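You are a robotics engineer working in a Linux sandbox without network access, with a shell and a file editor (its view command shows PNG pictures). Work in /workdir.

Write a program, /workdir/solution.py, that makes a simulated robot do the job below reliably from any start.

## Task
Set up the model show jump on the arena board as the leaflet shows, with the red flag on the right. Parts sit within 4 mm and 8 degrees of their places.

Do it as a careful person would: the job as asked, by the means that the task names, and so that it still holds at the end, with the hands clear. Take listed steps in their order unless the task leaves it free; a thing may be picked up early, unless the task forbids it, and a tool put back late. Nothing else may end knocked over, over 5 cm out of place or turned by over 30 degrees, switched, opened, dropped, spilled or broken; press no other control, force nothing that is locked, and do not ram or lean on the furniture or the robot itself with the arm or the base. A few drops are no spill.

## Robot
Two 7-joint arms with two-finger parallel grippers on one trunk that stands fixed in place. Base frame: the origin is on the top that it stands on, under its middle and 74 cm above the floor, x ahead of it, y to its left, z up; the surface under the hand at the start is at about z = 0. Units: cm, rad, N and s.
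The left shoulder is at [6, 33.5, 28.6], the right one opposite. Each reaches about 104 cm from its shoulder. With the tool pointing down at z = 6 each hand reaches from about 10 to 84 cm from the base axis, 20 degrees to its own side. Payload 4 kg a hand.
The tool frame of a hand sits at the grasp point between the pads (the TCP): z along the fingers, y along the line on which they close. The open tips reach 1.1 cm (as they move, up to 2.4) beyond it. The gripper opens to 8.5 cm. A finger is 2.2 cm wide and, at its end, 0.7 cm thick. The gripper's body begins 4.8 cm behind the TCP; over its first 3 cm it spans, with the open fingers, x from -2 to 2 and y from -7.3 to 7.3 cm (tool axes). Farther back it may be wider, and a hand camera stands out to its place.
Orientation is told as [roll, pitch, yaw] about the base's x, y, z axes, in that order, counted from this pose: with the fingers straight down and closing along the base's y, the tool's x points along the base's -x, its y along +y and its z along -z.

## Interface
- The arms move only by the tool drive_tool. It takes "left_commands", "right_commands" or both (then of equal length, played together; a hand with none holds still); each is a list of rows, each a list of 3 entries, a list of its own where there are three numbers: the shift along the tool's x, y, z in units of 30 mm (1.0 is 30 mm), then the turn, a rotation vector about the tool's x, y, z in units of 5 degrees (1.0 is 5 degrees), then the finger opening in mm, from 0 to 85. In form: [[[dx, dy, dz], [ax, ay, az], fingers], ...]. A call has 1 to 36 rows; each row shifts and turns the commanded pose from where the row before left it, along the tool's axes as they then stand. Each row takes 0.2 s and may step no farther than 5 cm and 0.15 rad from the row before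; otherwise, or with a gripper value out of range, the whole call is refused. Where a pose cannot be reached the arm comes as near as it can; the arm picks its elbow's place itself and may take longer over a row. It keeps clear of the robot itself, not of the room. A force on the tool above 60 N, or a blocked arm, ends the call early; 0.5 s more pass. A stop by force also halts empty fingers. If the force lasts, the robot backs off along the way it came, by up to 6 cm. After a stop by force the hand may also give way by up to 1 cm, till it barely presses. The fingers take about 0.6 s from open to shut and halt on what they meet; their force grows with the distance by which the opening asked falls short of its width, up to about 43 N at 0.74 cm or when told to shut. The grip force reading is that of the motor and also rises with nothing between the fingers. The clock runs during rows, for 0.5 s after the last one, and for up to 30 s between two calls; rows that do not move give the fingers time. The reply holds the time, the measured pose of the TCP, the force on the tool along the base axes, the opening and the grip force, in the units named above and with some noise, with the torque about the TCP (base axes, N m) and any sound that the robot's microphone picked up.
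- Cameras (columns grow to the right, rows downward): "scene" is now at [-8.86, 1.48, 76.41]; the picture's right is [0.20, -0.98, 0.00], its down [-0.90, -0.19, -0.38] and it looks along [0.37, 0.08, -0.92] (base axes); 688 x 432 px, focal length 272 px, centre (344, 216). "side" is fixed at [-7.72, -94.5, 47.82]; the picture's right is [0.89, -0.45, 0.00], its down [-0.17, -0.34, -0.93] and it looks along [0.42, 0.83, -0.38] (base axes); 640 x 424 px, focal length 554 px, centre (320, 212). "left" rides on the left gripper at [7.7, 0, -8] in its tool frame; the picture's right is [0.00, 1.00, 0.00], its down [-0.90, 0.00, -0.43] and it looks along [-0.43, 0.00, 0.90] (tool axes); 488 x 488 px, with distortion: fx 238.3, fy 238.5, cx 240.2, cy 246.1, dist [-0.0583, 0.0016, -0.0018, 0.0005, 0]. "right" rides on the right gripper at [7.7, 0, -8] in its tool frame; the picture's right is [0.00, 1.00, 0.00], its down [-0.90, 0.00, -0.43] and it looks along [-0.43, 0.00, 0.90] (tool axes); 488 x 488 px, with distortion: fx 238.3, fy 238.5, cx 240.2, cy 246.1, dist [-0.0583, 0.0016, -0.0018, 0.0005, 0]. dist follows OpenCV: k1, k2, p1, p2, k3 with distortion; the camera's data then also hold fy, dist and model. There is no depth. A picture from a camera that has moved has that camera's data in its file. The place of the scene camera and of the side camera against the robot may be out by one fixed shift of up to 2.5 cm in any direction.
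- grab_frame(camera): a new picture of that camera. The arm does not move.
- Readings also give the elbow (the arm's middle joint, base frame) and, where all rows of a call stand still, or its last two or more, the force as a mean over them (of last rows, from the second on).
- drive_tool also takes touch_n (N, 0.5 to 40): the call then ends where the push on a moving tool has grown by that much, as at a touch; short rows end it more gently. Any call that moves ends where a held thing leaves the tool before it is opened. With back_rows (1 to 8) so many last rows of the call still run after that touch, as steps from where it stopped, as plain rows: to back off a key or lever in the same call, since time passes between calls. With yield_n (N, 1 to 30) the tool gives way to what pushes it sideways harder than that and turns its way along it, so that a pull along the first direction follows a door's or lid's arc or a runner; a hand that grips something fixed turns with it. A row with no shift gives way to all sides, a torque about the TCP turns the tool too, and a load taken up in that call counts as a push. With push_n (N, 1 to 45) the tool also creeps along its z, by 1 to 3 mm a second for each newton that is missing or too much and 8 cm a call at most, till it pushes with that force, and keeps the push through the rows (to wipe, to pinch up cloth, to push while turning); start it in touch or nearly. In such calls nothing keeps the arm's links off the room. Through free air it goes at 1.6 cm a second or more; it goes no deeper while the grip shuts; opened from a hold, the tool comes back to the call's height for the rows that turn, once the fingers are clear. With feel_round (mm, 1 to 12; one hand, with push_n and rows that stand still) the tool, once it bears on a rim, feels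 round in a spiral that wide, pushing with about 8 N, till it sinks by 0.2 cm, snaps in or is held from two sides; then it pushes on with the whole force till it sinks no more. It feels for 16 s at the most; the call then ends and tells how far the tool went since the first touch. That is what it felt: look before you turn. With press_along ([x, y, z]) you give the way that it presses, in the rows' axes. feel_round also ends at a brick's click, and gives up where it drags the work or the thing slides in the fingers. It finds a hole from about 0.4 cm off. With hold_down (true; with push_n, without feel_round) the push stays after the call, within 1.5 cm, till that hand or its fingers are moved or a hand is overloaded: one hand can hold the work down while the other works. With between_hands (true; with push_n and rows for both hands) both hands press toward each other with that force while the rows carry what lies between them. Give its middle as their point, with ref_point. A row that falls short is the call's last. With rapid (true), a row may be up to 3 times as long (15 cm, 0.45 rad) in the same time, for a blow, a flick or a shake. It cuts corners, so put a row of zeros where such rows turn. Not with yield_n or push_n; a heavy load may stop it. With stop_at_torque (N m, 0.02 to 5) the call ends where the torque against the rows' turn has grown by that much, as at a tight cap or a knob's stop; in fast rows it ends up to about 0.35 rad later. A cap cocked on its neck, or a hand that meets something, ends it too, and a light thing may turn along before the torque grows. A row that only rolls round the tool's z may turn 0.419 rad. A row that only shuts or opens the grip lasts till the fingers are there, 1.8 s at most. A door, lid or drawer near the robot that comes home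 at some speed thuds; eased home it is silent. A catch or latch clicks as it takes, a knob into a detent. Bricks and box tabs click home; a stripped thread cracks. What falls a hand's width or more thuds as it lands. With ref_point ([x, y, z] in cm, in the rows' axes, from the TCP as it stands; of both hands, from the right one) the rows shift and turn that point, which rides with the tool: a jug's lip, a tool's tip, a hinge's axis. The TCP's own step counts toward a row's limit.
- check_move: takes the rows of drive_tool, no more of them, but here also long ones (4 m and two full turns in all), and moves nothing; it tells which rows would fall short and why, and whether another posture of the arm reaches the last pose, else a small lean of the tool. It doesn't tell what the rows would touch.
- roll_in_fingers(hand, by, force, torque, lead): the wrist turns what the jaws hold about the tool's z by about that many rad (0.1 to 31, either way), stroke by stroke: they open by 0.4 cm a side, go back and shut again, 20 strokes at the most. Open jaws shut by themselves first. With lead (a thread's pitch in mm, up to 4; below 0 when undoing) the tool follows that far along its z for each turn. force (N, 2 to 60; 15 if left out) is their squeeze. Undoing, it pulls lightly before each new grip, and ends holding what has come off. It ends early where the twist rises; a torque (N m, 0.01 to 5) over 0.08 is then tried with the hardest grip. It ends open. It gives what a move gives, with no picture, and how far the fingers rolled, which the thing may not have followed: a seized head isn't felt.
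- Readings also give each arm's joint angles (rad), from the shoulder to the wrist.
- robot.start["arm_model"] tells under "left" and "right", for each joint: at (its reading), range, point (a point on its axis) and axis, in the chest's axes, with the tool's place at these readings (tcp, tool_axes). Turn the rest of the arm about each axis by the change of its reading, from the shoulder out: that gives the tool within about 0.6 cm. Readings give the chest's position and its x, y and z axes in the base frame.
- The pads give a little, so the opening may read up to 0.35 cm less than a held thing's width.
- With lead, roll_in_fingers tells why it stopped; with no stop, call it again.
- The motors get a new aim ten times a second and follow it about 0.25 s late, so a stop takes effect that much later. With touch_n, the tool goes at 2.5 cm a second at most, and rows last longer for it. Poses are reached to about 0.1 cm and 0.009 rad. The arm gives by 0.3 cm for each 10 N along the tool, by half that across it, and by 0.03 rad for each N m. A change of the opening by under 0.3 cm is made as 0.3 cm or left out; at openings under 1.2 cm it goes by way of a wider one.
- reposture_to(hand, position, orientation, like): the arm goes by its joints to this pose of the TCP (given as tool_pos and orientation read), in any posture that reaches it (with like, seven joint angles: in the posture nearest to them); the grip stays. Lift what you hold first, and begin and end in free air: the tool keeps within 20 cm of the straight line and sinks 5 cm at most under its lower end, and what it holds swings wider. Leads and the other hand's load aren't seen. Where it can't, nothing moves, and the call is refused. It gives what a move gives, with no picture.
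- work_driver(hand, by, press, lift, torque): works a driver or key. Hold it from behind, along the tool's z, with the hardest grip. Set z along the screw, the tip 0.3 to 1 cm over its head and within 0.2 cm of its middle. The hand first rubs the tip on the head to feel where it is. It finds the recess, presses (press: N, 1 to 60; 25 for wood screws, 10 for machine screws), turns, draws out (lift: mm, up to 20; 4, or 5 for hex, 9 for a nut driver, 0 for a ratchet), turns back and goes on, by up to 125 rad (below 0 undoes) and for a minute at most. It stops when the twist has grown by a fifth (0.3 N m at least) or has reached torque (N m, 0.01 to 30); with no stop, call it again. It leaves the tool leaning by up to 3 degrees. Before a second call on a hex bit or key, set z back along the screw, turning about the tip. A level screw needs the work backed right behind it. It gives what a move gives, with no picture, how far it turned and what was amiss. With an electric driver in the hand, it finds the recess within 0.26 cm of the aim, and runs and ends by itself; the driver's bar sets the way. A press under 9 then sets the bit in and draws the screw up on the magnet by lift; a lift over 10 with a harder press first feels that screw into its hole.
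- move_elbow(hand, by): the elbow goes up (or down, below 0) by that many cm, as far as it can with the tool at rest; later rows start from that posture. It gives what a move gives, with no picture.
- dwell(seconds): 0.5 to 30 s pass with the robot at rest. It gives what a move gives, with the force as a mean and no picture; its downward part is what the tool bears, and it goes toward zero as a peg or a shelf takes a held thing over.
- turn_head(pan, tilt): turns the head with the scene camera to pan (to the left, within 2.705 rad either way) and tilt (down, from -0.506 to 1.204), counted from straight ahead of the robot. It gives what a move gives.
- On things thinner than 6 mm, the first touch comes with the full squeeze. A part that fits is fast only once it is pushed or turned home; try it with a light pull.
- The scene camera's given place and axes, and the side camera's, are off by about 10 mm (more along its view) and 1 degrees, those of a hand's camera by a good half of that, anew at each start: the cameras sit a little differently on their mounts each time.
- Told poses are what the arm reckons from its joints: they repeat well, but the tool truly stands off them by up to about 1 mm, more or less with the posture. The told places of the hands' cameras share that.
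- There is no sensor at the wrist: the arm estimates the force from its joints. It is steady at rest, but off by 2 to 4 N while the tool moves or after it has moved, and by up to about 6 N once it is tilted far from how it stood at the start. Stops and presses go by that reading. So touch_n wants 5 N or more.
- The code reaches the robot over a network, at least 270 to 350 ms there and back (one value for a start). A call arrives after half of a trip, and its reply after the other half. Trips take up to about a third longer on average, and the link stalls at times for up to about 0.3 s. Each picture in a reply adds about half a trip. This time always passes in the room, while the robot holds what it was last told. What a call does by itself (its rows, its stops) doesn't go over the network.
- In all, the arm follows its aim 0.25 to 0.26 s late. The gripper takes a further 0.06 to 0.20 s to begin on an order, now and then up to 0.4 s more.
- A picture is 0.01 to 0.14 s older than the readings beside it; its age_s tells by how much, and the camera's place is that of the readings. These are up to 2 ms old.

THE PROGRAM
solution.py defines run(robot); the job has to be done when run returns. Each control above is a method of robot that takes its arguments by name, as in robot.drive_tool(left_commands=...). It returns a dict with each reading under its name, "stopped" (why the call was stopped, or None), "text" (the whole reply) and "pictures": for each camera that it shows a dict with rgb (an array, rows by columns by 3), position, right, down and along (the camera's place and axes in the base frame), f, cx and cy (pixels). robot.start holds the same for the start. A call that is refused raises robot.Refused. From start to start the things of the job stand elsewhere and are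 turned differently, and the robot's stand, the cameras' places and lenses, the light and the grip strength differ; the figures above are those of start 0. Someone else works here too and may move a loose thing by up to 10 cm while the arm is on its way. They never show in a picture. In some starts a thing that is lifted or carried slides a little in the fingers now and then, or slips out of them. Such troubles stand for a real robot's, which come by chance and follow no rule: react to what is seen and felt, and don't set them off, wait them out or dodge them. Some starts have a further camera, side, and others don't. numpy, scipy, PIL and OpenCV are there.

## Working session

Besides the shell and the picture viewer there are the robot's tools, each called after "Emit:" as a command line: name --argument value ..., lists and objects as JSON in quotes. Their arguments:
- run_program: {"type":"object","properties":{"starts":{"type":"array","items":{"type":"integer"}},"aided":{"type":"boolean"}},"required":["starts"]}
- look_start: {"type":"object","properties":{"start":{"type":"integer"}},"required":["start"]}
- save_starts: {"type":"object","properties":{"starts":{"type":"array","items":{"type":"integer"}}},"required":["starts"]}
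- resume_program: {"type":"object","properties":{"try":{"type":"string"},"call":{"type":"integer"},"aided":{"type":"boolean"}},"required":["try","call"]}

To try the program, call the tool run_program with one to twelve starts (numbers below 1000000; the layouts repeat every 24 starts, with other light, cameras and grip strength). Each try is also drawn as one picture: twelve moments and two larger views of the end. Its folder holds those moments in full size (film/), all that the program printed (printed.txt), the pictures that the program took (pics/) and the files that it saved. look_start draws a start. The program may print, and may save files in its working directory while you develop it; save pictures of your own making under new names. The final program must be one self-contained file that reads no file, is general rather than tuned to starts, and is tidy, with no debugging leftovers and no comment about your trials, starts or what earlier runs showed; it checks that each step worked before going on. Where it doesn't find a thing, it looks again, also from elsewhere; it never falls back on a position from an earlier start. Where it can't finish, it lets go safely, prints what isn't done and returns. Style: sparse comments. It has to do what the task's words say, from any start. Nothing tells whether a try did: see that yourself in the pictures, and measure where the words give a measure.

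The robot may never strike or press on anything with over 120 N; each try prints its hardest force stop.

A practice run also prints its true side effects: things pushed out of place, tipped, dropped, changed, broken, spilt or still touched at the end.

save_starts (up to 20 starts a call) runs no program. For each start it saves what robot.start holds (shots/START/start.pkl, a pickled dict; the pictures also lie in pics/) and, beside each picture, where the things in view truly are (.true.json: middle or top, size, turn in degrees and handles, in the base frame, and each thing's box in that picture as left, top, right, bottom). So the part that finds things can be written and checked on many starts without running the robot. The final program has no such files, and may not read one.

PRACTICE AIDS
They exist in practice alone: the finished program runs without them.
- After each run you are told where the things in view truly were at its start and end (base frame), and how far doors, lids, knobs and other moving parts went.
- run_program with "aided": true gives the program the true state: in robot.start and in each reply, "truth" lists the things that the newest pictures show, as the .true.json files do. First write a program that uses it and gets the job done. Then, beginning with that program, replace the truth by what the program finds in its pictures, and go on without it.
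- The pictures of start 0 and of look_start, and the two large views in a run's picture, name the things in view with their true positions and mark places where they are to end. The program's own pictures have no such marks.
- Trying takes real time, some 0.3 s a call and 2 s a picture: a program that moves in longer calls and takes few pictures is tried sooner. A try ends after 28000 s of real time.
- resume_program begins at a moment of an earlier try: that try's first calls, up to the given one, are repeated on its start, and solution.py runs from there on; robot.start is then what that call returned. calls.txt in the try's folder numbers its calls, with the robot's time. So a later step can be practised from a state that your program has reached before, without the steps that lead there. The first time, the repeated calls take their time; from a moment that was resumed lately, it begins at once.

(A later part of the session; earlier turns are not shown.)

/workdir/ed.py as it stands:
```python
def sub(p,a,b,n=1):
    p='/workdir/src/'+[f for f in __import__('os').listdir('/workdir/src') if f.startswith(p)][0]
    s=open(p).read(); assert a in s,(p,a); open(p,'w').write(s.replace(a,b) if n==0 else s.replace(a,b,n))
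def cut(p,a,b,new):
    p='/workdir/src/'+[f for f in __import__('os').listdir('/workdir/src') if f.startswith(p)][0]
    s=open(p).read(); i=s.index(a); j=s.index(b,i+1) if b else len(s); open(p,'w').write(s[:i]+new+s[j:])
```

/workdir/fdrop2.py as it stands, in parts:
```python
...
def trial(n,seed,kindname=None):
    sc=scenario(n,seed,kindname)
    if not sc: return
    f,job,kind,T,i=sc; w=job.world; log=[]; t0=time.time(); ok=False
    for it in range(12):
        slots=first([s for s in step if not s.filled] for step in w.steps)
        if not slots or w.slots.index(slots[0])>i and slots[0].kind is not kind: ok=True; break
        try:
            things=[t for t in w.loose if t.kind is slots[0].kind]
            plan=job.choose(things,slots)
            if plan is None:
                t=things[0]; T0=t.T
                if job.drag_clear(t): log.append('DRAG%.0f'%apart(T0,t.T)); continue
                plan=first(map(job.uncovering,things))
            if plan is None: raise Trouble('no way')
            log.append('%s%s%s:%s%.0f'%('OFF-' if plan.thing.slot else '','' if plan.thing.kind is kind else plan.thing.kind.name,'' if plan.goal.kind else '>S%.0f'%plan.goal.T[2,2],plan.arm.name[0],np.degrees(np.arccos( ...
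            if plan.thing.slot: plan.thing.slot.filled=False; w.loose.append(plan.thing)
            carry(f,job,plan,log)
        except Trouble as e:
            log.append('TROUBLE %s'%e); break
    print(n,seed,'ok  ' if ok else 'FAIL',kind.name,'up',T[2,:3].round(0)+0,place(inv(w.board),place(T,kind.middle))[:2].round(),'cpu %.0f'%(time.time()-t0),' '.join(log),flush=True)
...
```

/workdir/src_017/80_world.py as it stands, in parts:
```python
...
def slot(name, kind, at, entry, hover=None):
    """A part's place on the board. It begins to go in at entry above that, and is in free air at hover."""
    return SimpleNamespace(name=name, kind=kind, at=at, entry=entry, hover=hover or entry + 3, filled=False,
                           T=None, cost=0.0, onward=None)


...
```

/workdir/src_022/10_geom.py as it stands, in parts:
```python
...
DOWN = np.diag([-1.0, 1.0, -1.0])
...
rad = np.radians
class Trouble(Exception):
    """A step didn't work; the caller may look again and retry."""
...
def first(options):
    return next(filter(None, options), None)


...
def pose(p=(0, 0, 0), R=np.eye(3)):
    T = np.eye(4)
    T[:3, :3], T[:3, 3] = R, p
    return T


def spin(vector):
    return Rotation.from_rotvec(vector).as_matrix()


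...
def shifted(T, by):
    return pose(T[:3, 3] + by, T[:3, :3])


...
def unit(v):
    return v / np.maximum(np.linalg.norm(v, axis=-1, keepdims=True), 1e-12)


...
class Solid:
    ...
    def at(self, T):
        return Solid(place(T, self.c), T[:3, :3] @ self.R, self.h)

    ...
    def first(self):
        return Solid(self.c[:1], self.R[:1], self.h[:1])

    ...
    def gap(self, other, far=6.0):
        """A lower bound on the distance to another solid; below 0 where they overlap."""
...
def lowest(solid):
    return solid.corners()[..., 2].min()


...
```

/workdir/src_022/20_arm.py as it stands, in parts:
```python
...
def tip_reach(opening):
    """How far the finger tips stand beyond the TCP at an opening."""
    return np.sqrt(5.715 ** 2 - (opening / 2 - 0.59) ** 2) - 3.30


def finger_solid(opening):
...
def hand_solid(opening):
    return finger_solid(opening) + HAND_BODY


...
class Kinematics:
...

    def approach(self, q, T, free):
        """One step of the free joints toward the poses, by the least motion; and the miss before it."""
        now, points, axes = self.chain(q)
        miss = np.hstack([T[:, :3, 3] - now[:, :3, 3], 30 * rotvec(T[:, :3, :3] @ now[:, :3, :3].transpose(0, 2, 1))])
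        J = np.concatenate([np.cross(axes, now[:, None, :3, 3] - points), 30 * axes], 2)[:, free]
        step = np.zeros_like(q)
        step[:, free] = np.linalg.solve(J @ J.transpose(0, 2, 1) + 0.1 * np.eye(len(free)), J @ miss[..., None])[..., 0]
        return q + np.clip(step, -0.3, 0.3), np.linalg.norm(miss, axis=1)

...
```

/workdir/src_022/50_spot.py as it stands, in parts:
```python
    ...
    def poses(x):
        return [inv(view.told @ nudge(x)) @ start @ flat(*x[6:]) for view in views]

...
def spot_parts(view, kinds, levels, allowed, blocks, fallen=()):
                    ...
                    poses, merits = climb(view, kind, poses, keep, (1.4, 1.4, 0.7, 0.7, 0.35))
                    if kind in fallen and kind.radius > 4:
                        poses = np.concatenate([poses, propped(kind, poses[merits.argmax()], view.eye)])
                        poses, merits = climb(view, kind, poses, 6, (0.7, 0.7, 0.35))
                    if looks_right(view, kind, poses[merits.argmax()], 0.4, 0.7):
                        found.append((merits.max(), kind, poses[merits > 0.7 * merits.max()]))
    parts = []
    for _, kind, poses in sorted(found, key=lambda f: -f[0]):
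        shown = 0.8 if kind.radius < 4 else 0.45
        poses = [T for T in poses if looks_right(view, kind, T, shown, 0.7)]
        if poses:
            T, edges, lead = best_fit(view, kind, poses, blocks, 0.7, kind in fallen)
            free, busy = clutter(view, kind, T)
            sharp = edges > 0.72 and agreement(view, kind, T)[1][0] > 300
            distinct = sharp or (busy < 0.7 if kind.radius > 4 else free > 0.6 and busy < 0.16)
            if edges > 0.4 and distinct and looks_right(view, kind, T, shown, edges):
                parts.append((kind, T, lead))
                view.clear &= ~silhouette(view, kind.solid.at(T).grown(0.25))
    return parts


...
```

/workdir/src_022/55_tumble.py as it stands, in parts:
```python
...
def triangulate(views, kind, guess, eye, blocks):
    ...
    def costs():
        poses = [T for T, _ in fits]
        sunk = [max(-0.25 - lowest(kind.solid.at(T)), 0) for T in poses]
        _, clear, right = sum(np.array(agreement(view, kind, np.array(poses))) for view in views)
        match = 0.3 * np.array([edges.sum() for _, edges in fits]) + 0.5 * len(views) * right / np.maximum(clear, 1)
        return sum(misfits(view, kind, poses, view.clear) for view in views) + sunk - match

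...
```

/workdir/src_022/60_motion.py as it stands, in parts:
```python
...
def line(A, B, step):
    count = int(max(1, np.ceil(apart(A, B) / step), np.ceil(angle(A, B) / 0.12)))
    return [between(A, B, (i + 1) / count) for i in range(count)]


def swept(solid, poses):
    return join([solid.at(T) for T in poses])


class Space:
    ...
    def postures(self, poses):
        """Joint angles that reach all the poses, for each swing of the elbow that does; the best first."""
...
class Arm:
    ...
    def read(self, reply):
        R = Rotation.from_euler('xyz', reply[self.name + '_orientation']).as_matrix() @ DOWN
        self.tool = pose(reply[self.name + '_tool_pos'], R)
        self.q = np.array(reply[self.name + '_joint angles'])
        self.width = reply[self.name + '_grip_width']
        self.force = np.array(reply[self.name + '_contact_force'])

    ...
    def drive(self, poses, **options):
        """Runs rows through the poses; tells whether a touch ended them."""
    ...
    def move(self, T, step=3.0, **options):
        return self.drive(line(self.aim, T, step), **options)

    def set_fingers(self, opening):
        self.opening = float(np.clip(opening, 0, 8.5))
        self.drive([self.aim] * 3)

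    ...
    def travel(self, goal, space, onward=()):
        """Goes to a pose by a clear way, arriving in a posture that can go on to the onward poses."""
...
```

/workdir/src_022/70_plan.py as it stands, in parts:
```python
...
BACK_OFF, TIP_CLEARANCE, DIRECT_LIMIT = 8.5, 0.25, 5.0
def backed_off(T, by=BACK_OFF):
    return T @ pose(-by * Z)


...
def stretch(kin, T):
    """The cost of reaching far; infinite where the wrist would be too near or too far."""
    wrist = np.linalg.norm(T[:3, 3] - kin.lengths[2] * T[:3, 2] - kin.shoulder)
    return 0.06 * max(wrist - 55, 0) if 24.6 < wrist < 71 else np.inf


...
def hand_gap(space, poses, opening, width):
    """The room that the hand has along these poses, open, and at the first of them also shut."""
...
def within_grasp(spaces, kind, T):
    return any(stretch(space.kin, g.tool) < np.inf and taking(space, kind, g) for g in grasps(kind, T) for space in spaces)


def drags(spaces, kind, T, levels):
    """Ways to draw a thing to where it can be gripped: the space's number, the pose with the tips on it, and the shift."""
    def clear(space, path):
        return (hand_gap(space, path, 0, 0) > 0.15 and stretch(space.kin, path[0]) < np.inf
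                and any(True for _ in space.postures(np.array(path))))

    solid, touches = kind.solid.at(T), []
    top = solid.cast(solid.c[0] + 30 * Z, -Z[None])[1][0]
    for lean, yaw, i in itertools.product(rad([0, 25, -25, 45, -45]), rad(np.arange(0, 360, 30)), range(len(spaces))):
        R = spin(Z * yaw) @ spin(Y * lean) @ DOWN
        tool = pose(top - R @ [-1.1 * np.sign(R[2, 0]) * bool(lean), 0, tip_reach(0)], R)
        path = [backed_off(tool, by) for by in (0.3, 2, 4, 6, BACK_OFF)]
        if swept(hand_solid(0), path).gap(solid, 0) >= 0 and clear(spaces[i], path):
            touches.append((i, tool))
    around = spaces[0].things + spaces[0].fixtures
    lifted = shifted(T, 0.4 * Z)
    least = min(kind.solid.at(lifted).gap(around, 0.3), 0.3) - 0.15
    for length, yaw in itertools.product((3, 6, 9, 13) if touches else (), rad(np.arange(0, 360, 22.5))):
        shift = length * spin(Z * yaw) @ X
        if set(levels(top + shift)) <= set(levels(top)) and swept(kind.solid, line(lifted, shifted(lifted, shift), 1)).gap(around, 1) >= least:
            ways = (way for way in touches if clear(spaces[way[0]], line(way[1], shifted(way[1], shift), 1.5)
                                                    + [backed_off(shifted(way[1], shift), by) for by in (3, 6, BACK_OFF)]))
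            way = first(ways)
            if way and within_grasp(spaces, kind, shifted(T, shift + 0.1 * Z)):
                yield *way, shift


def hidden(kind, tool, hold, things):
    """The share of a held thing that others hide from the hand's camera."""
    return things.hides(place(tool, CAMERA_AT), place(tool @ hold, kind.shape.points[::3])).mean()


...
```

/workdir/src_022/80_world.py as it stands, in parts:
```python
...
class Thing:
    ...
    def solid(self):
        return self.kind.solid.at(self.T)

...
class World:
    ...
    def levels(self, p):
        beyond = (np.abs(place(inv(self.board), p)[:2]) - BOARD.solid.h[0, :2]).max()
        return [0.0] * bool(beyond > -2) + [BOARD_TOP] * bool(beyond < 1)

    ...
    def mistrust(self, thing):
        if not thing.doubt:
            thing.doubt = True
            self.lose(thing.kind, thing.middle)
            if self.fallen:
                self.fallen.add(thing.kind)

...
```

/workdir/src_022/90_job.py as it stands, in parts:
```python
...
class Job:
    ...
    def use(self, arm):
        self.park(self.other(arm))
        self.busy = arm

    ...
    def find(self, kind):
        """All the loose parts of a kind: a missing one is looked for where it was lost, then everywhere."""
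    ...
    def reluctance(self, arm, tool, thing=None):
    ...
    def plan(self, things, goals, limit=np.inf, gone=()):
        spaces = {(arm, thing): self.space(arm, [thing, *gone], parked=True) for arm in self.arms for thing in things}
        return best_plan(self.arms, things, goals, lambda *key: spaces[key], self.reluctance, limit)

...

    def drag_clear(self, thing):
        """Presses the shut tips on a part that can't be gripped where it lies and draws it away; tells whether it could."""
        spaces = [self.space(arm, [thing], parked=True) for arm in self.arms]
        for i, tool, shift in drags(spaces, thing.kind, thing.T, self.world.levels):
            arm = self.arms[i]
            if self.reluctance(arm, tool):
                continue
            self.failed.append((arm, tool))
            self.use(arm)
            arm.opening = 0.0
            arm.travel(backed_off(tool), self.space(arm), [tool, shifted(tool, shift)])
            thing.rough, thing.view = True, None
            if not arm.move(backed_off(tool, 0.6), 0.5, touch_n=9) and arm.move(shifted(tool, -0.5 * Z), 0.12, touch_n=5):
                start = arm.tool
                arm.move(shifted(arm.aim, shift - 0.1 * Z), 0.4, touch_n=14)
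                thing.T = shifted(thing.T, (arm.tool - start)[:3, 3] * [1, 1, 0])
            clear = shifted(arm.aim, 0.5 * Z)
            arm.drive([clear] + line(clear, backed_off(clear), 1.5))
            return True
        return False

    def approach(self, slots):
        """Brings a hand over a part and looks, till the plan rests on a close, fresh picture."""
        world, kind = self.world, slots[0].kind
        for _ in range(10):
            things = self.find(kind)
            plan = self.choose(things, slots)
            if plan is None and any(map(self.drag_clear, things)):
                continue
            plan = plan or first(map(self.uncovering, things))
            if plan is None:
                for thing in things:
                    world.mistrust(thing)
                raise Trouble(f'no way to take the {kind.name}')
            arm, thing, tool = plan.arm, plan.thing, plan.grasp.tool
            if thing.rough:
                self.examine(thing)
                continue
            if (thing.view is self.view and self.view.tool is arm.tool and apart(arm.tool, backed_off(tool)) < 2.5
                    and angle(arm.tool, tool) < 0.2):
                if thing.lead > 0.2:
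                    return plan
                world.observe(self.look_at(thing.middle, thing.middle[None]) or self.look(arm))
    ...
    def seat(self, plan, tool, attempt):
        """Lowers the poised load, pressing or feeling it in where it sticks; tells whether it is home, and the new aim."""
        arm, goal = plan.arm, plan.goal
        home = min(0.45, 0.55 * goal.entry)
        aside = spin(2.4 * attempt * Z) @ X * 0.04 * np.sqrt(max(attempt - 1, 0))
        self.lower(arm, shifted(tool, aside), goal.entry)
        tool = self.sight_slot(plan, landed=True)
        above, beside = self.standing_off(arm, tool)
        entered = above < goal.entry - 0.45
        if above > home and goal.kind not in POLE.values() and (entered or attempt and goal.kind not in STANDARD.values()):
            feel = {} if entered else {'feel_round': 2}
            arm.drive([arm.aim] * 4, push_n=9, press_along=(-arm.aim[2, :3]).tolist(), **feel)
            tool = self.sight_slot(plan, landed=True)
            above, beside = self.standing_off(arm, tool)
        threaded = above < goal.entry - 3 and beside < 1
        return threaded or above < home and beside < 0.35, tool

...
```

View /workdir/v/w2.png

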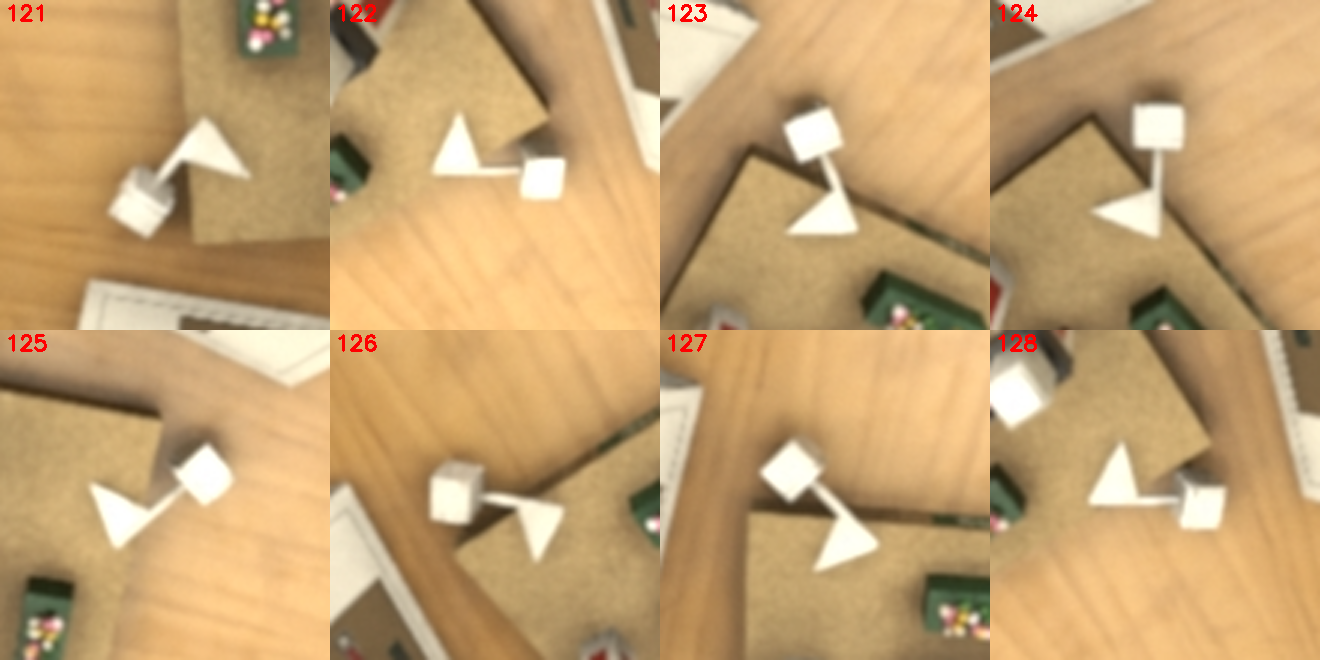

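```bash
cd /workdir && grep -n "drag_clear (True" -B12 runs/038_start1307/log.txt | cut -c1-260; sed -n 1,79p src/dev_hook.py
```

```text
728-355/884s PIC 119 right find>examine>look_from
729-356/889s     drive r look_from>travel 19 [42.78 -1.36 24.01] y-116.8 t0.3 err [-0.01  0.04  0.01] 0.29 w 8.51 F [-0.4, 1.4, 2.1] q [ 0.9  0.5  0.3  1.5 -0.1  1.2 -2.6]  
730-357/889s PIC 120 right find>examine>look_from
731-357/889s triangulate ('white flag', '[48.83  1.65  1.06] y58.6 t76.5', 'up 0.23', [0.86, 0.84, 0.9], 'lead 1.00') (2.1s)
732-357/889s choose None (5.0s)
733-358/905s     drive r park>travel 28 [  1.36 -58.58  49.96] y-100.1 t0.1 err [-0.11  0.04 -0.04] 0.17 w 8.51 F [1.0, -0.1, 2.6] q [-0.6 -0.2  0.9  1.3  0.2  1.9 -0.2]  
734-359/913s     drive l drag_clear>travel 36 [52.86 12.72 18.56] y-153.1 t2.3 err [-0.09 -0.06 -0.21] 0.45 w 0.0 F [0.9, 1.3, -0.2] q [ 0.1  0.7 -0.6  1.4  0.4  1.2  1.9]  
735-360/915s     drive l drag_clear>travel 6 [48.01  2.06 13.2 ] y-179.8 t0.3 err [-0.12 -0.02 -0.01] 0.31 w 0.0 F [1.3, 0.3, -0.7] q [ 0.3  0.8 -0.7  1.5  0.5  1.1  2.1]  
736-361/919s     drive l drag_clear>move 16 [48.06  2.03  5.27] y-179.8 t0.3 err [-0.07 -0.05 -0.04] 0.31 w 0.0 F [0.6, 1.7, -0.5] q [ 0.3  0.9 -0.6  1.5  0.6  0.9  2. ]  
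737-362/922s     drive l drag_clear>move 10 [48.1   2.04  4.81] y-179.8 t0.2 err [-0.03 -0.04  0.6 ] 0.24 w 0.0 F [0.9, 1.9, 0.6] q [ 0.3  0.9 -0.6  1.5  0.6  0.9  2. ] TOUCH 
738-363/924s     drive l drag_clear>move 8 [50.87  3.19  4.71] y-179.8 t0.2 err [-0.  0.  0.] 0.17 w 0.0 F [0.1, 0.1, -0.5] q [ 0.3  0.9 -0.6  1.5  0.6  0.9  2.1]  
739-364/926s     drive l approach>drag_clear 7 [50.89  3.14 13.75] y-179.8 t0.2 err [ 0.03 -0.04  0.04] 0.30 w 0.0 F [-0.6, 0.6, 0.0] q [ 0.2  0.8 -0.7  1.4  0.5  1.1  2.2]  
740:364/926s drag_clear (True, 'white flag', '[51.6   2.8   1.06] y58.6 t76.5') (1.2s)


# ---- development only: records every picture with the program's state, and logs the calls
import pickle, sys, time, traceback
np.set_printoptions(precision=3, suppress=True, linewidth=200)
LOG, SNAP = open('log.txt', 'w'), open('snaps.pkl', 'wb')
STATE = SimpleNamespace(job=None, clock=0.0, calls=0, pics=0, reply=None)
MAX_CLOCK = 2600
def note(*a):
    print('%d/%.0fs' % (STATE.calls, STATE.clock), *a, file=LOG, flush=True)
def brief(T):
    return '%s y%.1f t%.1f' % (T[:3, 3].round(2), np.degrees(heading(T)), np.degrees(np.arccos(min(1, abs(T[2, 2])))))
def snapshot(job):
    w = job.world
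    return dict(board=w.board, house=w.house, leaflet=w.leaflet, stands=[(s.c, s.R, s.h) for s in w.stands], unseen=w.unseen,
                loose=[(t.kind.name, t.T, t.error, t.doubt) for t in w.loose], leads=[t.lead for t in w.loose], rough=[t.rough for t in w.loose], filled=[s.name for s in w.slots if s.filled],
                fallen=[k.name for k in w.fallen], scene_mount=job.scene_mount, margin=job.margin, busy=job.busy and job.busy.name,
                arms={a.name: dict(tool=a.tool, aim=a.aim, q=a.q, width=a.width, opening=a.opening, mount=a.mount, hold=a.hold,
                                   load=a.load and a.load.kind.name) for a in job.arms})
class Recorder:
    def __init__(s, robot):
        s.robot, s.start, s.Refused = robot, robot.start, robot.Refused
    def __getattr__(s, name):
        def call(**kw):
            try:
                r = getattr(s.robot, name)(**kw)
            except s.Refused as e:
                note(name, 'REFUSED', e); raise
            if r.get('clock', 0) > MAX_CLOCK: raise SystemExit('dev cap')
            STATE.calls += 1; STATE.clock = r.get('clock', STATE.clock)
            where = [f.name for f in traceback.extract_stack()[-9:-1] if f.name not in ('call', 'drive', 'look', 'wrapped', 'run', 'build', 'plain_run')]
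            if name == 'grab_frame':
                pic = dict(r['pictures'][kw['camera']]); pic['rgb'] = cv2.imencode('.png', pic['rgb'])[1]
                pickle.dump(dict(snapshot(STATE.job), where=where, cam=kw['camera'], pic=pic, truth=r.get('truth'), call=STATE.calls), SNAP); SNAP.flush()
                note('PIC', STATE.pics, kw['camera'], '>'.join(where[-3:])); STATE.pics += 1
            elif name != 'turn_head':
                h = kw.get('hand') or ('left' if 'left_commands' in kw else 'right')
                T = pose(r[h + '_tool_pos'], Rotation.from_euler('xyz', r[h + '_orientation']).as_matrix() @ DOWN)
                a = STATE.job.arms[h == 'right']
                extra = r['text'] if 'feel_round' in kw or (r['stopped'] and 'as much as was asked' not in r['stopped']) or 'short' in r['text'] or 'sound' in r['text'] else ''
                note('   ', name[:5], h[0], '>'.join(where[-2:]), len(kw.get(h + '_commands', [])), brief(T), 'err', (T - a.aim)[:3, 3].round(2), '%.2f' % np.degrees(angle(T, a.aim)),
                     'w', r[h + '_grip_width'], 'F', r[h + '_contact_force'], 'q', np.round(r[h + '_joint angles'], 1), 'TOUCH' if r['stopped'] else '', ' | '.join(l for l in extra.split('\n') if not l.startswith(('left_', 'right_', 'chest', 'head', 'clock')))[:700])
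            return r
        return call
def logged(owner, name, tell):
    f = owner[name] if isinstance(owner, dict) else getattr(owner, name)
    def wrapped(*a, **k):
        t = time.process_time(); r = f(*a, **k)
        note(name, tell(r, *a), '(%.1fs)' % (time.process_time() - t)); return r
    owner.__setitem__(name, wrapped) if isinstance(owner, dict) else setattr(owner, name, wrapped)
logged(Job, 'drag_clear', lambda r, j, t: (r, t.kind.name, brief(t.T)))
logged(Job, 'choose', lambda p, *a: p and (p.thing.kind.name, brief(p.thing.T), p.arm.name, 'w', p.grasp.width, brief(p.grasp.tool), getattr(p.goal, 'name', 'STAGE'), 'cost %.1f' % p.cost))
logged(World, 'observe', lambda r, w, v: ('lack', [k.name for k in w.lacking()], [(t.kind.name, brief(t.T), float(round(t.error, 2)), 'DOUBT' if t.doubt else float(round(t.lead, 2))) for t in w.loose if t.view is v or t.doubt]))
logged(World, 'see_board', lambda T, *a: None if T is None else brief(T))
logged(World, 'see_slot', lambda r, w, v, b, s: (s.name, r))
logged(Job, 'standing_off', lambda r, *a: 'above %.2f beside %.2f' % r)
logged(Job, 'sight_slot', lambda T, j, p: (brief(T), 'off', (place(p.arm.tool @ p.arm.hold, (0, 0, 0)) - place(T @ p.arm.hold, (0, 0, 0))).round(2).tolist()))
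logged(globals(), 'see_load', lambda r, v, arm, *a: ('score %.2f' % r[1], 'moved', (r[0] - arm.hold)[:3, 3].round(2).tolist(), np.degrees(rotvec(r[0][:3, :3] @ arm.hold[:3, :3].T)).round(1).tolist()))
logged(globals(), 'fit_mount', lambda r, *a: (r[0][:3, 3], np.degrees(rotvec(r[0][:3, :3])), brief(r[1])))
logged(globals(), 'find_board', lambda T, *a: None if T is None else brief(T))
logged(globals(), 'triangulate', lambda r, views, k, *a: (k.name, brief(r[0]), 'up %.2f' % r[0][2, 2], np.round(r[1].astype(float), 2).tolist(), 'lead %.2f' % r[2]))
logged(globals(), 'likeness', lambda r, *a: len(r.points))
plain_fit_hold = fit_hold
def fit_hold(view, arm, hold, shapes, blocks):
    r = plain_fit_hold(view, arm, hold, shapes, blocks)
    if len(shapes) == 1: note('grip fit %.2f' % r[1], 'moved', (r[0] - hold)[:3, 3].round(2), np.degrees(rotvec(r[0][:3, :3] @ hold[:3, :3].T)).round(1))
    return r
plain_init, plain_run, plain_print = Job.__init__, run, print
def init(self, robot):
    STATE.job = self; plain_init(self, robot)
Job.__init__ = init
def print(*a, **k):
    if not k: plain_print('%d/%.0fs' % (STATE.calls, STATE.clock), *a, file=LOG, flush=True)
    plain_print(*a, **k)
def run(robot):
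    t = time.time()
    pickle.dump({k: v for k, v in robot.start.items() if k != 'pictures'}, SNAP)
    plain_run(Recorder(robot))
    print('sim %.0f s, real %.0f s, %d pictures' % (STATE.clock, time.time() - t, STATE.pics))
```

```bash
cd /workdir && cat ed.py && python - <<'EOF'
import re
s=open('fdrop2.py').read()
s=s.replace("            if plan.thing.slot: plan.thing.slot.filled=False; w.loose.append(plan.thing)\n","")
s=s.replace("for it in range(12):","for it in range(24):")
open('fdrop2.py','w').write(s)
from ed import *
# A
sub('50',"""        shown = 0.8 if kind.radius < 4 else 0.45
""","""        shown, room = (0.8, 0.6) if kind.radius < 4 and kind not in fallen else (0.45, 0.25)
""")
sub('50',"else free > 0.6 and busy < 0.16)","else free > room and busy < 0.16)")
# B
sub('55',"""        sunk = [max(-0.25 - lowest(kind.solid.at(T)), 0) for T in poses]
""","""        sunk = [max(-0.25 - min(lowest(solid), solid.gap(blocks, 0)), 0) for solid in map(kind.solid.at, poses)]
""")
# C
sub('90',"""                for thing in things:
                    world.mistrust(thing)
                raise Trouble(f'no way""","""                for thing in things:
                    world.mistrust(thing)
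                    thing.rough = kind in world.fallen
                raise Trouble(f'no way""")
# D
sub('90',"""                arm.move(shifted(arm.aim, shift - 0.1 * Z), 0.4, touch_n=14)
""","""                arm.press([arm.aim] * 8 + line(arm.aim, shifted(arm.aim, shift), 0.5), 7, touch_n=14)
""")
sub('90',"""            arm.drive([arm.aim] * 4, push_n=9, press_along=(-arm.aim[2, :3]).tolist(), **feel)
""","""            arm.press([arm.aim] * 4, 9, **feel)
""")
sub('60',"""    def set_fingers(self""","""    def press(self, poses, force, **options):
        return self.drive(poses, push_n=force, press_along=(-self.aim[2, :3]).tolist(), **options)

    def set_fingers(self""")
EOF
sed -i "s#^RESUME = .*#RESUME = ('/workdir/runs/038_start1307/snaps.pkl', 120)#" src/dev_resume.py && ./build.sh dev src/dev_resume.py; sed -n 355,360p runs/038_start1307/calls.txt | cut -c1-150; cat devlib.py | head -20
```

```text
def sub(p,a,b,n=1):
    p='/workdir/src/'+[f for f in __import__('os').listdir('/workdir/src') if f.startswith(p)][0]
    s=open(p).read(); assert a in s,(p,a); open(p,'w').write(s.replace(a,b) if n==0 else s.replace(a,b,n))
def cut(p,a,b,new):
    p='/workdir/src/'+[f for f in __import__('os').listdir('/workdir/src') if f.startswith(p)][0]
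    s=open(p).read(); i=s.index(a); j=s.index(b,i+1) if b else len(s); open(p,'w').write(s[:i]+new+s[j:])
2569 solution.py
355 884.4 s grab_frame
356 889.4 s drive_tool
357 889.8 s grab_frame
358 904.6 s drive_tool
359 912.8 s drive_tool
360 915.0 s drive_tool
import pickle,time,glob,json,sys
for _f in sorted(glob.glob('/workdir/src/[0-9]*.py')): exec(compile(open(_f).read(),_f,'exec'))
np.set_printoptions(precision=3,suppress=True,linewidth=160)
def tool_of(st,h): return pose(st[h+'_tool_pos'],Rotation.from_euler('xyz',st[h+'_orientation']).as_matrix()@DOWN)
def overlay(view,items,centre=None,half=None,size=600,gamma=1.0,flip=True,blocks=None):
    """items: (shape,T,colour)"""
    pts=[shown_edges(view,s,inv(view.T)@T,None if blocks is None else blocks.at(inv(view.T)))[1] for s,T,c in items]
    allp=np.vstack(pts) if pts else np.zeros((0,2))
    if centre is None: centre=(allp.min(0)+allp.max(0))/2 if len(allp) else view.size/2
    if half is None: half=np.ptp(allp,axis=0).max()/2+12 if len(allp) else 200
    k=size/(2*half); s=-1 if flip else 1
    A=np.array([[s*k,0,size/2-s*k*centre[0]],[0,s*k,size/2-s*k*centre[1]]])
    im=cv2.warpAffine((255*(view.rgb[...,::-1]/255)**gamma).astype(np.uint8),A,(size,size),flags=cv2.INTER_CUBIC)
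    for p,(sh,T,c) in zip(pts,items):
        for u in p@A[:,:2].T+A[:,2]: cv2.circle(im,(int(u[0]*16),int(u[1]*16)),16,c,-1,cv2.LINE_AA,4)
    return im
def sheet(ims,n,name='v/a.png'):
    ims=list(ims)
    while len(ims)%n: ims.append(ims[0]*0)
    cv2.imwrite('/workdir/'+name,np.vstack([np.hstack(ims[i:i+n]) for i in range(0,len(ims),n)]))
```

Emit:
resume_program --try "038_start1307" --call 357 --aided true

```text
start 1307: the program ran to its end; ended at 1199 s after 87 calls; force stops 0; side effects: none; picture: runs/039_start1307/film.png
truly, at the start (base frame, cm): arena board middle [32.1, 11.3, 0.9], turned 9.0 degrees; short standard middle [44.7, 46.8, 6.6], turned -101.0 degrees; jump cup middle [25.2, -6.7, 0.8], turned 164.0 degrees; short standard middle [42.6, 35.8, 6.6], turned -101.0 degrees; jump cup middle [43.1, -27.4, 0.8], turned -50.0 degrees; red striped pole middle [22.2, 42.0, 1.8], turned -78.0 degrees; tall standard middle [45.8, 52.3, 8.6], turned -101.0 degrees; jump cup middle [31.5, -10.6, 0.8], turned 25.0 degrees; tall standard middle [43.7, 41.3, 8.6], turned -101.0 degrees; jump cup middle [39.4, -5.0, 0.8], turned 30.0 degrees; blue striped pole middle [27.1, 43.0, 1.8], turned -78.0 degrees; brick wall middle [20.7, -25.9, 2.5], turned -100.0 degrees; flower planter middle [27.9, -20.6, 1.6], turned -122.0 degrees; white flag middle [48.6, -14.7, 3.0], turned 123.0 degrees; flower planter middle [39.0, -16.4, 1.6], turned 176.0 degrees; red flag middle [41.5, -11.2, 3.0], turned 35.0 degrees
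truly, at the end (base frame, cm): arena board middle [32.2, 11.2, 0.9], turned 8.0 degrees; short standard middle [18.8, 9.4, 6.7], turned -82.0 degrees; jump cup middle [19.9, 9.5, 8.9], turned 8.0 degrees; short standard middle [45.6, 13.1, 6.7], turned -82.0 degrees; jump cup middle [19.0, 15.6, 11.9], turned 7.0 degrees; red striped pole middle [32.2, 11.3, 9.1], turned -172.0 degrees; tall standard middle [18.0, 15.5, 8.7], turned 98.0 degrees; jump cup middle [43.6, 19.1, 11.9], turned -172.0 degrees; tall standard middle [44.7, 19.2, 8.7], turned 98.0 degrees; jump cup middle [44.5, 13.0, 8.9], turned -172.0 degrees; blue striped pole middle [31.3, 17.3, 12.1], turned 8.0 degrees; brick wall middle [32.2, 11.2, 3.8], turned -172.0 degrees; flower planter middle [28.0, 5.1, 2.9], turned -172.0 degrees; white flag middle [45.5, 4.0, 1.7], turned 68.0 degrees; flower planter middle [37.9, 6.4, 2.9], turned -172.0 degrees; red flag middle [45.7, 19.3, 18.4], turned 8.0 degrees
Trying again: no way to take the white flag.
Trying again: no way to take the white flag.
Trying again: no way to take the white flag.
Trying again: no way to take the white flag.
Trying again: no way to take the white flag.
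Trying again: no way to take the white flag.
Trying again: no way to take the white flag.
Trying again: no way to take the white flag.
Stopping: no way to take the white flag.
Not done: the white flag.
```

```bash
cd /workdir && grep -v "travel\|repos" runs/039_start1307/log.txt | head -50 | cut -c1-330
```

```text
2/896s PIC 0 scene <module>>survey>look_over_all
2/896s observe ('lack', [], []) (0.0s)
4/904s PIC 1 right find>examine>look_from
6/912s PIC 2 right find>examine>look_from
8/917s PIC 3 right find>examine>look_from
8/917s triangulate ('white flag', '[48.84  1.63  1.07] y58.6 t76.8', 'up 0.23', [0.82, 0.89, 0.87], 'lead 1.00') (1.9s)
8/917s choose None (3.2s)
12/946s     drive l drag_clear>move 16 [48.06  2.04  5.32] y179.9 t0.1 err [-0.08 -0.02  0.  ] 0.16 w 0.0 F [1.2, 0.5, 0.1] q [ 0.3  0.9 -0.6  1.5  0.6  0.9  2.1]  
13/948s     drive l drag_clear>move 10 [48.07  2.09  4.81] y179.9 t0.1 err [-0.07  0.03  0.59] 0.16 w 0.0 F [0.9, 1.1, 1.1] q [ 0.3  0.9 -0.6  1.5  0.6  0.9  2.1] TOUCH 
14/952s     drive l drag_clear>press 14 [45.35  0.75  4.59] y179.9 t0.3 err [ 0.05 -0.19 -0.22] 0.36 w 0.0 F [0.3, -0.7, 3.8] q [ 0.3  0.9 -0.6  1.6  0.6  0.8  2. ]  
15/954s     drive l approach>drag_clear 7 [45.27  0.87 13.41] y179.9 t0.4 err [-0.05  0.08 -0.18] 0.64 w 0.0 F [0.3, 1.2, 0.1] q [ 0.3  0.7 -0.7  1.5  0.5  1.1  2.1]  
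15/954s drag_clear (True, 'white flag', '[46.12  0.29  1.07] y58.6 t76.8') (1.3s)
17/957s PIC 4 left find>examine>look_from
19/963s PIC 5 left find>examine>look_from
21/968s PIC 6 left find>examine>look_from
21/968s triangulate ('white flag', '[47.92  2.    1.1 ] y68.1 t75.9', 'up 0.24', [0.8, 0.87, 0.79], 'lead 1.00') (1.9s)
21/968s choose None (3.2s)
21/968s drag_clear (False, 'white flag', '[47.92  2.    1.1 ] y68.1 t75.9') (2.0s)
21/968s Trying again: no way to take the white flag.
23/982s PIC 7 left search>look_at>look_from
23/982s observe ('lack', [], [('white flag', '[47.91  2.05  1.07] y68.6 t75.4', 0.19, 1.0)]) (0.4s)
25/985s PIC 8 left find>examine>look_from
27/994s PIC 9 left find>examine>look_from
29/999s PIC 10 left find>examine>look_from
29/999s triangulate ('white flag', '[47.89  2.03  1.19] y66.8 t78.8', 'up 0.19', [0.74, 0.79, 0.89], 'lead 1.00') (1.9s)
29/999s choose None (3.3s)
29/999s drag_clear (False, 'white flag', '[47.89  2.03  1.19] y66.8 t78.8') (1.5s)
29/999s Trying again: no way to take the white flag.
31/1009s PIC 11 left search>look_at>look_from
31/1009s observe ('lack', [], [('white flag', '[48.09  2.15  1.48] y68.7 t78.8', 0.18, 1.0)]) (0.4s)
33/1012s PIC 12 left find>examine>look_from
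35/1017s PIC 13 left find>examine>look_from
37/1025s PIC 14 left find>examine>look_from
37/1025s triangulate ('white flag', '[47.91  2.01  1.13] y67.4 t77.6', 'up 0.21', [0.89, 0.72, 0.87], 'lead 1.00') (1.9s)
37/1025s choose None (3.2s)
37/1025s drag_clear (False, 'white flag', '[47.91  2.01  1.13] y67.4 t77.6') (1.5s)
37/1025s Trying again: no way to take the white flag.
39/1036s PIC 15 left search>look_at>look_from
39/1036s observe ('lack', [], [('white flag', '[47.95  2.11  1.02] y67.4 t77.3', 0.18, 1.0)]) (0.3s)
41/1039s PIC 16 left find>examine>look_from
43/1044s PIC 17 left find>examine>look_from
45/1052s PIC 18 left find>examine>look_from
45/1052s triangulate ('white flag', '[47.91  2.03  1.17] y67.9 t77.2', 'up 0.22', [0.91, 0.79, 0.74], 'lead 1.00') (1.9s)
45/1052s choose None (3.2s)
45/1052s drag_clear (False, 'white flag', '[47.91  2.03  1.17] y67.9 t77.2') (1.5s)
45/1052s Trying again: no way to take the white flag.
48/1070s PIC 19 left search>look_at>look_from
48/1070s observe ('lack', [], [('white flag', '[47.92  1.95  1.07] y67.1 t77.2', 0.19, 1.0)]) (0.4s)
50/1073s PIC 20 left find>examine>look_from
52/1078s PIC 21 left find>examine>look_from
```

```bash
cd /workdir && python - <<'EOF'
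from ed import *
cut('70','def drags(','def hidden(','''def pushing(spaces, kind, T, shift):
    """Ways to shift a thing with the shut tips, low behind its body: the space's number and the first and last poses."""
    solid, ahead = kind.solid.at(T), unit(shift)
    centre = np.average(solid.c, axis=0, weights=solid.h.prod(1))
    low = centre + (lowest(solid.first()) + TIP_CLEARANCE + 0.1 - centre[2]) * Z
    for lean, yaw in itertools.product(rad([0, 25, -25, 45, -45]), rad([90, -90, 0, 180, 45, -45, 135, -135])):
        R = spin(Z * (np.arctan2(ahead[1], ahead[0]) + yaw)) @ spin(Y * lean) @ DOWN
        tool = pose(low + 1.1 * abs(np.sin(lean)) * Z - tip_reach(0) * R[:, 2], R)
        hand = swept(hand_solid(0), [backed_off(tool, by) for by in (0, 2, 4, 6, BACK_OFF)])
        back = first(by for by in np.arange(1, kind.radius + 3, 0.25) if hand.at(pose(-by * ahead)).gap(solid, 0.4) >= 0.4)
        if back and finger_solid(0).first().at(shifted(tool, -back * ahead)).gap(solid.first(), 2) < 1.4:
            start, end = shifted(tool, -back * ahead), shifted(tool, shift - (back - 0.5) * ahead)
            path = line(start, end, 1.5) + [backed_off(at, by) for at in (start, end) for by in (0, 3, 6, BACK_OFF)]
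            for i, space in enumerate(spaces):
                if stretch(space.kin, start) < np.inf and hand_gap(space, path, 0, 0) > 0.2 and any(space.postures(np.array(path))):
                    yield i, start, end


def pushes(spaces, kind, T, levels):
    """Ways to push a thing to where it can be gripped, each with its shift."""
    around, lifted = spaces[0].things + spaces[0].fixtures, shifted(T, 0.4 * Z)
    body, least = kind.solid.at(T).c[0], min(kind.solid.at(lifted).gap(around, 0.3), 0.3) - 0.15
    for length, yaw in itertools.product((3, 6, 9, 13), rad(np.arange(0, 360, 22.5))):
        shift = length * spin(Z * yaw) @ X
        free = swept(kind.solid, line(lifted, shifted(lifted, shift), 1)).gap(around, 1) >= least
        if free and set(levels(body + shift)) <= set(levels(body)):
            way = first(pushing(spaces, kind, T, shift))
            if way and within_grasp(spaces, kind, shifted(T, shift + 0.1 * Z)):
                yield *way, shift


''')
cut('90','    def drag_clear(','    def approach(','''    def push_clear(self, thing):
        """Pushes a part away from where it can't be gripped; tells whether there was a way to."""
        spaces = [self.space(arm, [thing], parked=True) for arm in self.arms]
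        for i, start, end, shift in pushes(spaces, thing.kind, thing.T, self.world.levels):
            arm = self.arms[i]
            if self.reluctance(arm, start):
                continue
            self.failed.append((arm, start))
            self.use(arm)
            arm.opening = 0.0
            arm.travel(backed_off(start), self.space(arm), [start, end])
            thing.rough, thing.view = True, None
            if not arm.move(start, 0.45, touch_n=7):
                arm.move(end, 0.3, touch_n=7)
                thing.T = shifted(thing.T, (arm.tool - start)[:3, 3] * [1, 1, 0])
            arm.move(backed_off(shifted(arm.aim, -0.2 * unit(shift))), 1.0)
            return True
        return False

''')
sub('90',"""        for _ in range(10):
            things = self.find(kind)""","""        for attempt in range(10):
            things = self.find(kind)""")
sub('90',"if plan is None and any(map(self.drag_clear, things)):","if plan is None and attempt < 4 and any(map(self.push_clear, things)):")
sub('90',"""            arm.press([arm.aim] * 4, 9, **feel)
""","""            arm.drive([arm.aim] * 4, push_n=9, press_along=(-arm.aim[2, :3]).tolist(), **feel)
""")
sub('60',"""    def press(self, poses, force, **options):
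        return self.drive(poses, push_n=force, press_along=(-self.aim[2, :3]).tolist(), **options)

""","")
sub('dev_hook',"'drag_clear'","'push_clear'")
s=open('fdrop2.py').read().replace('drag_clear','push_clear').replace("'DRAG%","'PUSH%"); open('fdrop2.py','w').write(s)
EOF
export OMP_NUM_THREADS=1 OPENBLAS_NUM_THREADS=1; (timeout 560 python fdrop2.py 0 2 flag > v/f1.txt 2>&1 &  timeout 560 python fdrop2.py 2 4 flag > v/f2.txt 2>&1; wait); cat v/f1.txt v/f2.txt | cut -c1-170
```

```text
0 0 FAIL white flag up [1. 0. 0.] [1. 7.] cpu 34 OFF-blue pole>S1:l0 blue pole:l0 OFF-blue pole>S1:l0 blue pole:l0 TROUBLE no way
1 0 FAIL red flag up [ 0. -1.  0.] [ 1. -5.] cpu 5 TROUBLE no way
2 0 ok   red flag up [-1.  0.  0.] [ 1. -7.] cpu 2 >S1:l24 :l0
3 0 ok   white flag up [1. 0. 0.] [10. -7.] cpu 20 >S0:l12 >S1:l53 :l12
4 0 ok   white flag up [ 0. -1.  0.] [13. -4.] cpu 16 >S0:r12 >S1:l53 :l0
5 0 ok   red flag up [0. 0. 1.] [-4.  5.] cpu 11 OFF-blue pole>S1:l0 >S1:l0 blue pole:l0 :l0
6 0 FAIL white flag up [0. 0. 1.] [-6. -3.] cpu 3 TROUBLE no way
7 0 ok   white flag up [ 0. -1.  0.] [10.  7.] cpu 13 >S0:l24 >S1:l53 :l0
8 0 ok   red flag up [1. 0. 0.] [10. -7.] cpu 16 >S0:l12 >S1:l53 :l0
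9 0 FAIL white flag up [1. 0. 0.] [-11.   1.] cpu 5 TROUBLE no way
10 0 FAIL red flag up [0. 0. 1.] [-10.   5.] cpu 4 TROUBLE no way
11 0 ok   white flag up [1. 0. 0.] [14. -7.] cpu 1 :l37
12 0 FAIL red flag up [1. 0. 0.] [9. 5.] cpu 8 TROUBLE no way
13 0 FAIL white flag up [-1.  0.  0.] [7. 4.] cpu 5 TROUBLE no way
14 0 ok   white flag up [1. 0. 0.] [2. 6.] cpu 18 OFF-blue pole>S1:l12 >S0:r0 blue pole:r0 :r53
15 0 ok   red flag up [0. 0. 1.] [-2.  4.] cpu 3 :l45
16 0 ok   red flag up [ 0. -1.  0.] [5. 5.] cpu 35 OFF-red pole>S1:l0 OFF-blue pole>S1:r0 >S0:r12 red pole:l0 blue pole:r0 >S0:r12 :l37
17 0 FAIL red flag up [-1.  0.  0.] [10.  3.] cpu 5 TROUBLE no way
18 0 FAIL red flag up [0. 1. 0.] [-9.  2.] cpu 4 TROUBLE no way
19 0 ok   red flag up [-1.  0.  0.] [12. -6.] cpu 2 >S0:l0 :l12
20 0 ok   white flag up [ 0. -1.  0.] [12. -8.] cpu 12 >S0:l0 :l53
21 0 ok   white flag up [0. 1. 0.] [14.  4.] cpu 6 >S0:r37 :r37
22 0 FAIL red flag up [1. 0. 0.] [-11.  -4.] cpu 5 TROUBLE no way
23 0 FAIL red flag up [1. 0. 0.] [15.  4.] cpu 6 TROUBLE no way
0 1 ok   red flag up [ 0. -1.  0.] [14. -6.] cpu 9 >S0:r0 :r37
1 1 FAIL white flag up [1. 0. 0.] [-15.  -5.] cpu 4 TROUBLE no way
2 1 FAIL red flag up [ 0. -1.  0.] [-9. -0.] cpu 4 TROUBLE no way
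3 1 FAIL red flag up [-1.  0.  0.] [10.  5.] cpu 9 TROUBLE no way
4 1 FAIL white flag up [1. 0. 0.] [6. 6.] cpu 8 TROUBLE no way
5 1 ok   red flag up [-1.  0.  0.] [-0.  8.] cpu 12 OFF-blue pole>S1:l0 >S0:l12 blue pole:l0 :l12
6 1 FAIL white flag up [0. 0. 1.] [12.  2.] cpu 5 TROUBLE no way
7 1 ok   white flag up [0. 0. 1.] [12. -7.] cpu 0 :l12
8 1 ok   red flag up [ 0. -1.  0.] [-1.  7.] cpu 17 OFF-blue pole>S1:l0 >S0:l24 blue pole:l0 :l53
9 1 FAIL red flag up [1. 0. 0.] [10. -5.] cpu 7 TROUBLE no way
10 1 ok   red flag up [0. 0. 1.] [5. 5.] cpu 17 OFF-red pole>S1:l0 OFF-blue pole>S1:l0 >S1:l0 red pole:l0 blue pole:l0 :l0
11 1 ok   white flag up [-1.  0.  0.] [-2.  5.] cpu 13 OFF-blue pole>S1:l0 >S0:r12 blue pole:r0 :l12
12 1 ok   white flag up [0. 1. 0.] [11. -3.] cpu 8 >S0:l12 :r37
13 1 FAIL white flag up [0. 0. 1.] [15.  1.] cpu 7 TROUBLE no way
14 1 ok   white flag up [1. 0. 0.] [-11.  -7.] cpu 8 >S0:l24 :r53
15 1 ok   red flag up [-1.  0.  0.] [-7.  5.] cpu 16 OFF-blue pole>S1:l0 >S0:l45 blue pole:l0 :l24
16 1 FAIL red flag up [-1.  0.  0.] [6. 3.] cpu 13 TROUBLE no way
17 1 ok   red flag up [1. 0. 0.] [13. -5.] cpu 10 >S0:l0 :r37
18 1 FAIL white flag up [0. 1. 0.] [-10.  -5.] cpu 4 TROUBLE no way
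19 1 ok   red flag up [ 0. -1.  0.] [-5.  6.] cpu 22 OFF-blue pole>S1:l0 >S0:r12 blue pole:r0 >S0:r24 :l37
20 1 FAIL white flag up [0. 0. 1.] [9. 7.] cpu 29 OFF-blue pole>S1:r0 blue pole:r0 OFF-blue pole>S1:r0 blue pole:r0 TROUBLE no way
21 1 ok   red flag up [ 0. -1.  0.] [-0.  7.] cpu 7 >S0:l53 :l37
22 1 ok   red flag up [0. 0. 1.] [7. 4.] cpu 13 OFF-blue pole>S1:l0 >S1:l24 blue pole:l0 :l0
23 1 ok   red flag up [0. 0. 1.] [3. 7.] cpu 1 :l24
0 2 FAIL white flag up [0. 1. 0.] [-6.  5.] cpu 6 TROUBLE no way
1 2 FAIL white flag up [0. 1. 0.] [-4.  4.] cpu 7 TROUBLE no way
2 2 FAIL white flag up [0. 1. 0.] [12. -2.] cpu 6 TROUBLE no way
3 2 ok   red flag up [0. 0. 1.] [-11.   6.] cpu 18 OFF-blue pole>S1:l0 >S1:l37 blue pole:l0 :l0
4 2 FAIL red flag up [ 0. -1.  0.] [ 9. -6.] cpu 6 TROUBLE no way
5 2 FAIL white flag up [0. 1. 0.] [11.  8.] cpu 11 TROUBLE no way
6 2 FAIL white flag up [ 0. -1.  0.] [10.  5.] cpu 8 TROUBLE no way
7 2 FAIL red flag up [0. 0. 1.] [-15.   3.] cpu 4 TROUBLE no way
8 2 ok   red flag up [-1.  0.  0.] [12. -7.] cpu 2 >S0:l0 :l12
9 2 FAIL white flag up [ 0. -1.  0.] [ 8. -4.] cpu 5 TROUBLE no way
10 2 ok   white flag up [0. 1. 0.] [5. 6.] cpu 13 OFF-blue pole>S1:l0 >S0:l12 blue pole:l0 >S1:l53 :l0
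11 2 FAIL white flag up [0. 0. 1.] [10.  4.] cpu 6 TROUBLE no way
12 2 ok   white flag up [1. 0. 0.] [-6. -8.] cpu 17 PUSH6 >S0:r0 :l37
13 2 FAIL white flag up [ 0. -1.  0.] [-8.  5.] cpu 5 TROUBLE no way
14 2 ok   white flag up [0. 0. 1.] [0. 4.] cpu 2 :r45
15 2 ok   white flag up [1. 0. 0.] [4. 6.] cpu 26 PUSH4 >S0:l53 :l45
16 2 ok   white flag up [0. 1. 0.] [-15.  -7.] cpu 1 :r37
17 2 ok   red flag up [0. 1. 0.] [7. 5.] cpu 40 OFF-blue pole>S1:l0 >S0:l37 blue pole:l0 >S0:r0 >S1:l53 :r0
18 2 ok   red flag up [ 0. -1.  0.] [-15.  -6.] cpu 1 :l37
19 2 ok   white flag up [-1.  0.  0.] [5. 3.] cpu 12 OFF-blue pole>S1:l0 >S0:r24 blue pole:r0 :l45
20 2 FAIL red flag up [1. 0. 0.] [-15.   5.] cpu 8 TROUBLE no way
21 2 ok   red flag up [-1.  0.  0.] [-11.   5.] cpu 19 OFF-blue pole>S1:l0 >S0:l24 blue pole:l0 >S0:r0 :l12
22 2 FAIL white flag up [-1.  0.  0.] [ 0. -8.] cpu 6 TROUBLE no way
23 2 FAIL white flag up [ 0. -1.  0.] [-11.  -3.] cpu 6 TROUBLE no way
0 3 ok   white flag up [0. 0. 1.] [-8.  5.] cpu 13 OFF-blue pole>S1:l0 >S1:l37 blue pole:l0 :r0
1 3 FAIL red flag up [0. 0. 1.] [-11.   3.] cpu 4 TROUBLE no way
2 3 ok   white flag up [ 0. -1.  0.] [15. -6.] cpu 2 >S1:r53 :l12
3 3 FAIL white flag up [0. 0. 1.] [12.  1.] cpu 6 TROUBLE no way
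4 3 FAIL red flag up [0. 0. 1.] [-9. -6.] cpu 3 TROUBLE no way
5 3 FAIL red flag up [1. 0. 0.] [8. 2.] cpu 5 TROUBLE no way
6 3 ok   red flag up [0. 0. 1.] [3. 2.] cpu 16 OFF-blue pole>S1:l0 >S1:l37 blue pole:l0 :r0
7 3 FAIL red flag up [0. 1. 0.] [15.  3.] cpu 4 TROUBLE no way
8 3 FAIL red flag up [1. 0. 0.] [-10.   4.] cpu 6 TROUBLE no way
9 3 ok   white flag up [-1.  0.  0.] [-9.  4.] cpu 19 OFF-red pole>S1:r0 OFF-blue pole>S1:r0 >S0:r12 red pole:r0 blue pole:r0 :l12
10 3 ok   red flag up [1. 0. 0.] [7. 8.] cpu 20 OFF-blue pole>S1:l0 >S0:l12 blue pole:l0 :r37
11 3 ok   white flag up [1. 0. 0.] [-10.   6.] cpu 6 >S0:l45 :l37
12 3 ok   red flag up [1. 0. 0.] [10. -7.] cpu 12 >S0:l0 :r37
13 3 ok   white flag up [1. 0. 0.] [15.  0.] cpu 7 >S0:r53 :l37
14 3 ok   white flag up [0. 1. 0.] [14. -7.] cpu 9 >S0:l0 :l37
15 3 FAIL red flag up [ 0. -1.  0.] [-1. -4.] cpu 6 TROUBLE no way
16 3 FAIL white flag up [1. 0. 0.] [-1. -3.] cpu 6 TROUBLE no way
17 3 ok   red flag up [0. 0. 1.] [-8.  4.] cpu 11 OFF-blue pole>S1:l0 >S1:l24 blue pole:l0 :l0
18 3 FAIL red flag up [ 0. -1.  0.] [-12.  -6.] cpu 8 TROUBLE no way
19 3 FAIL red flag up [1. 0. 0.] [14. -2.] cpu 5 TROUBLE no way
20 3 FAIL red flag up [0. 1. 0.] [-3.  6.] cpu 7 TROUBLE no way
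21 3 FAIL red flag up [ 0. -1.  0.] [-10.  -6.] cpu 13 TROUBLE no way
22 3 ok   white flag up [0. 0. 1.] [7. 5.] cpu 16 OFF-blue pole>S1:l0 >S1:l37 blue pole:l0 :l0
23 3 FAIL red flag up [1. 0. 0.] [11. -4.] cpu 10 PUSH3 TROUBLE no way
```

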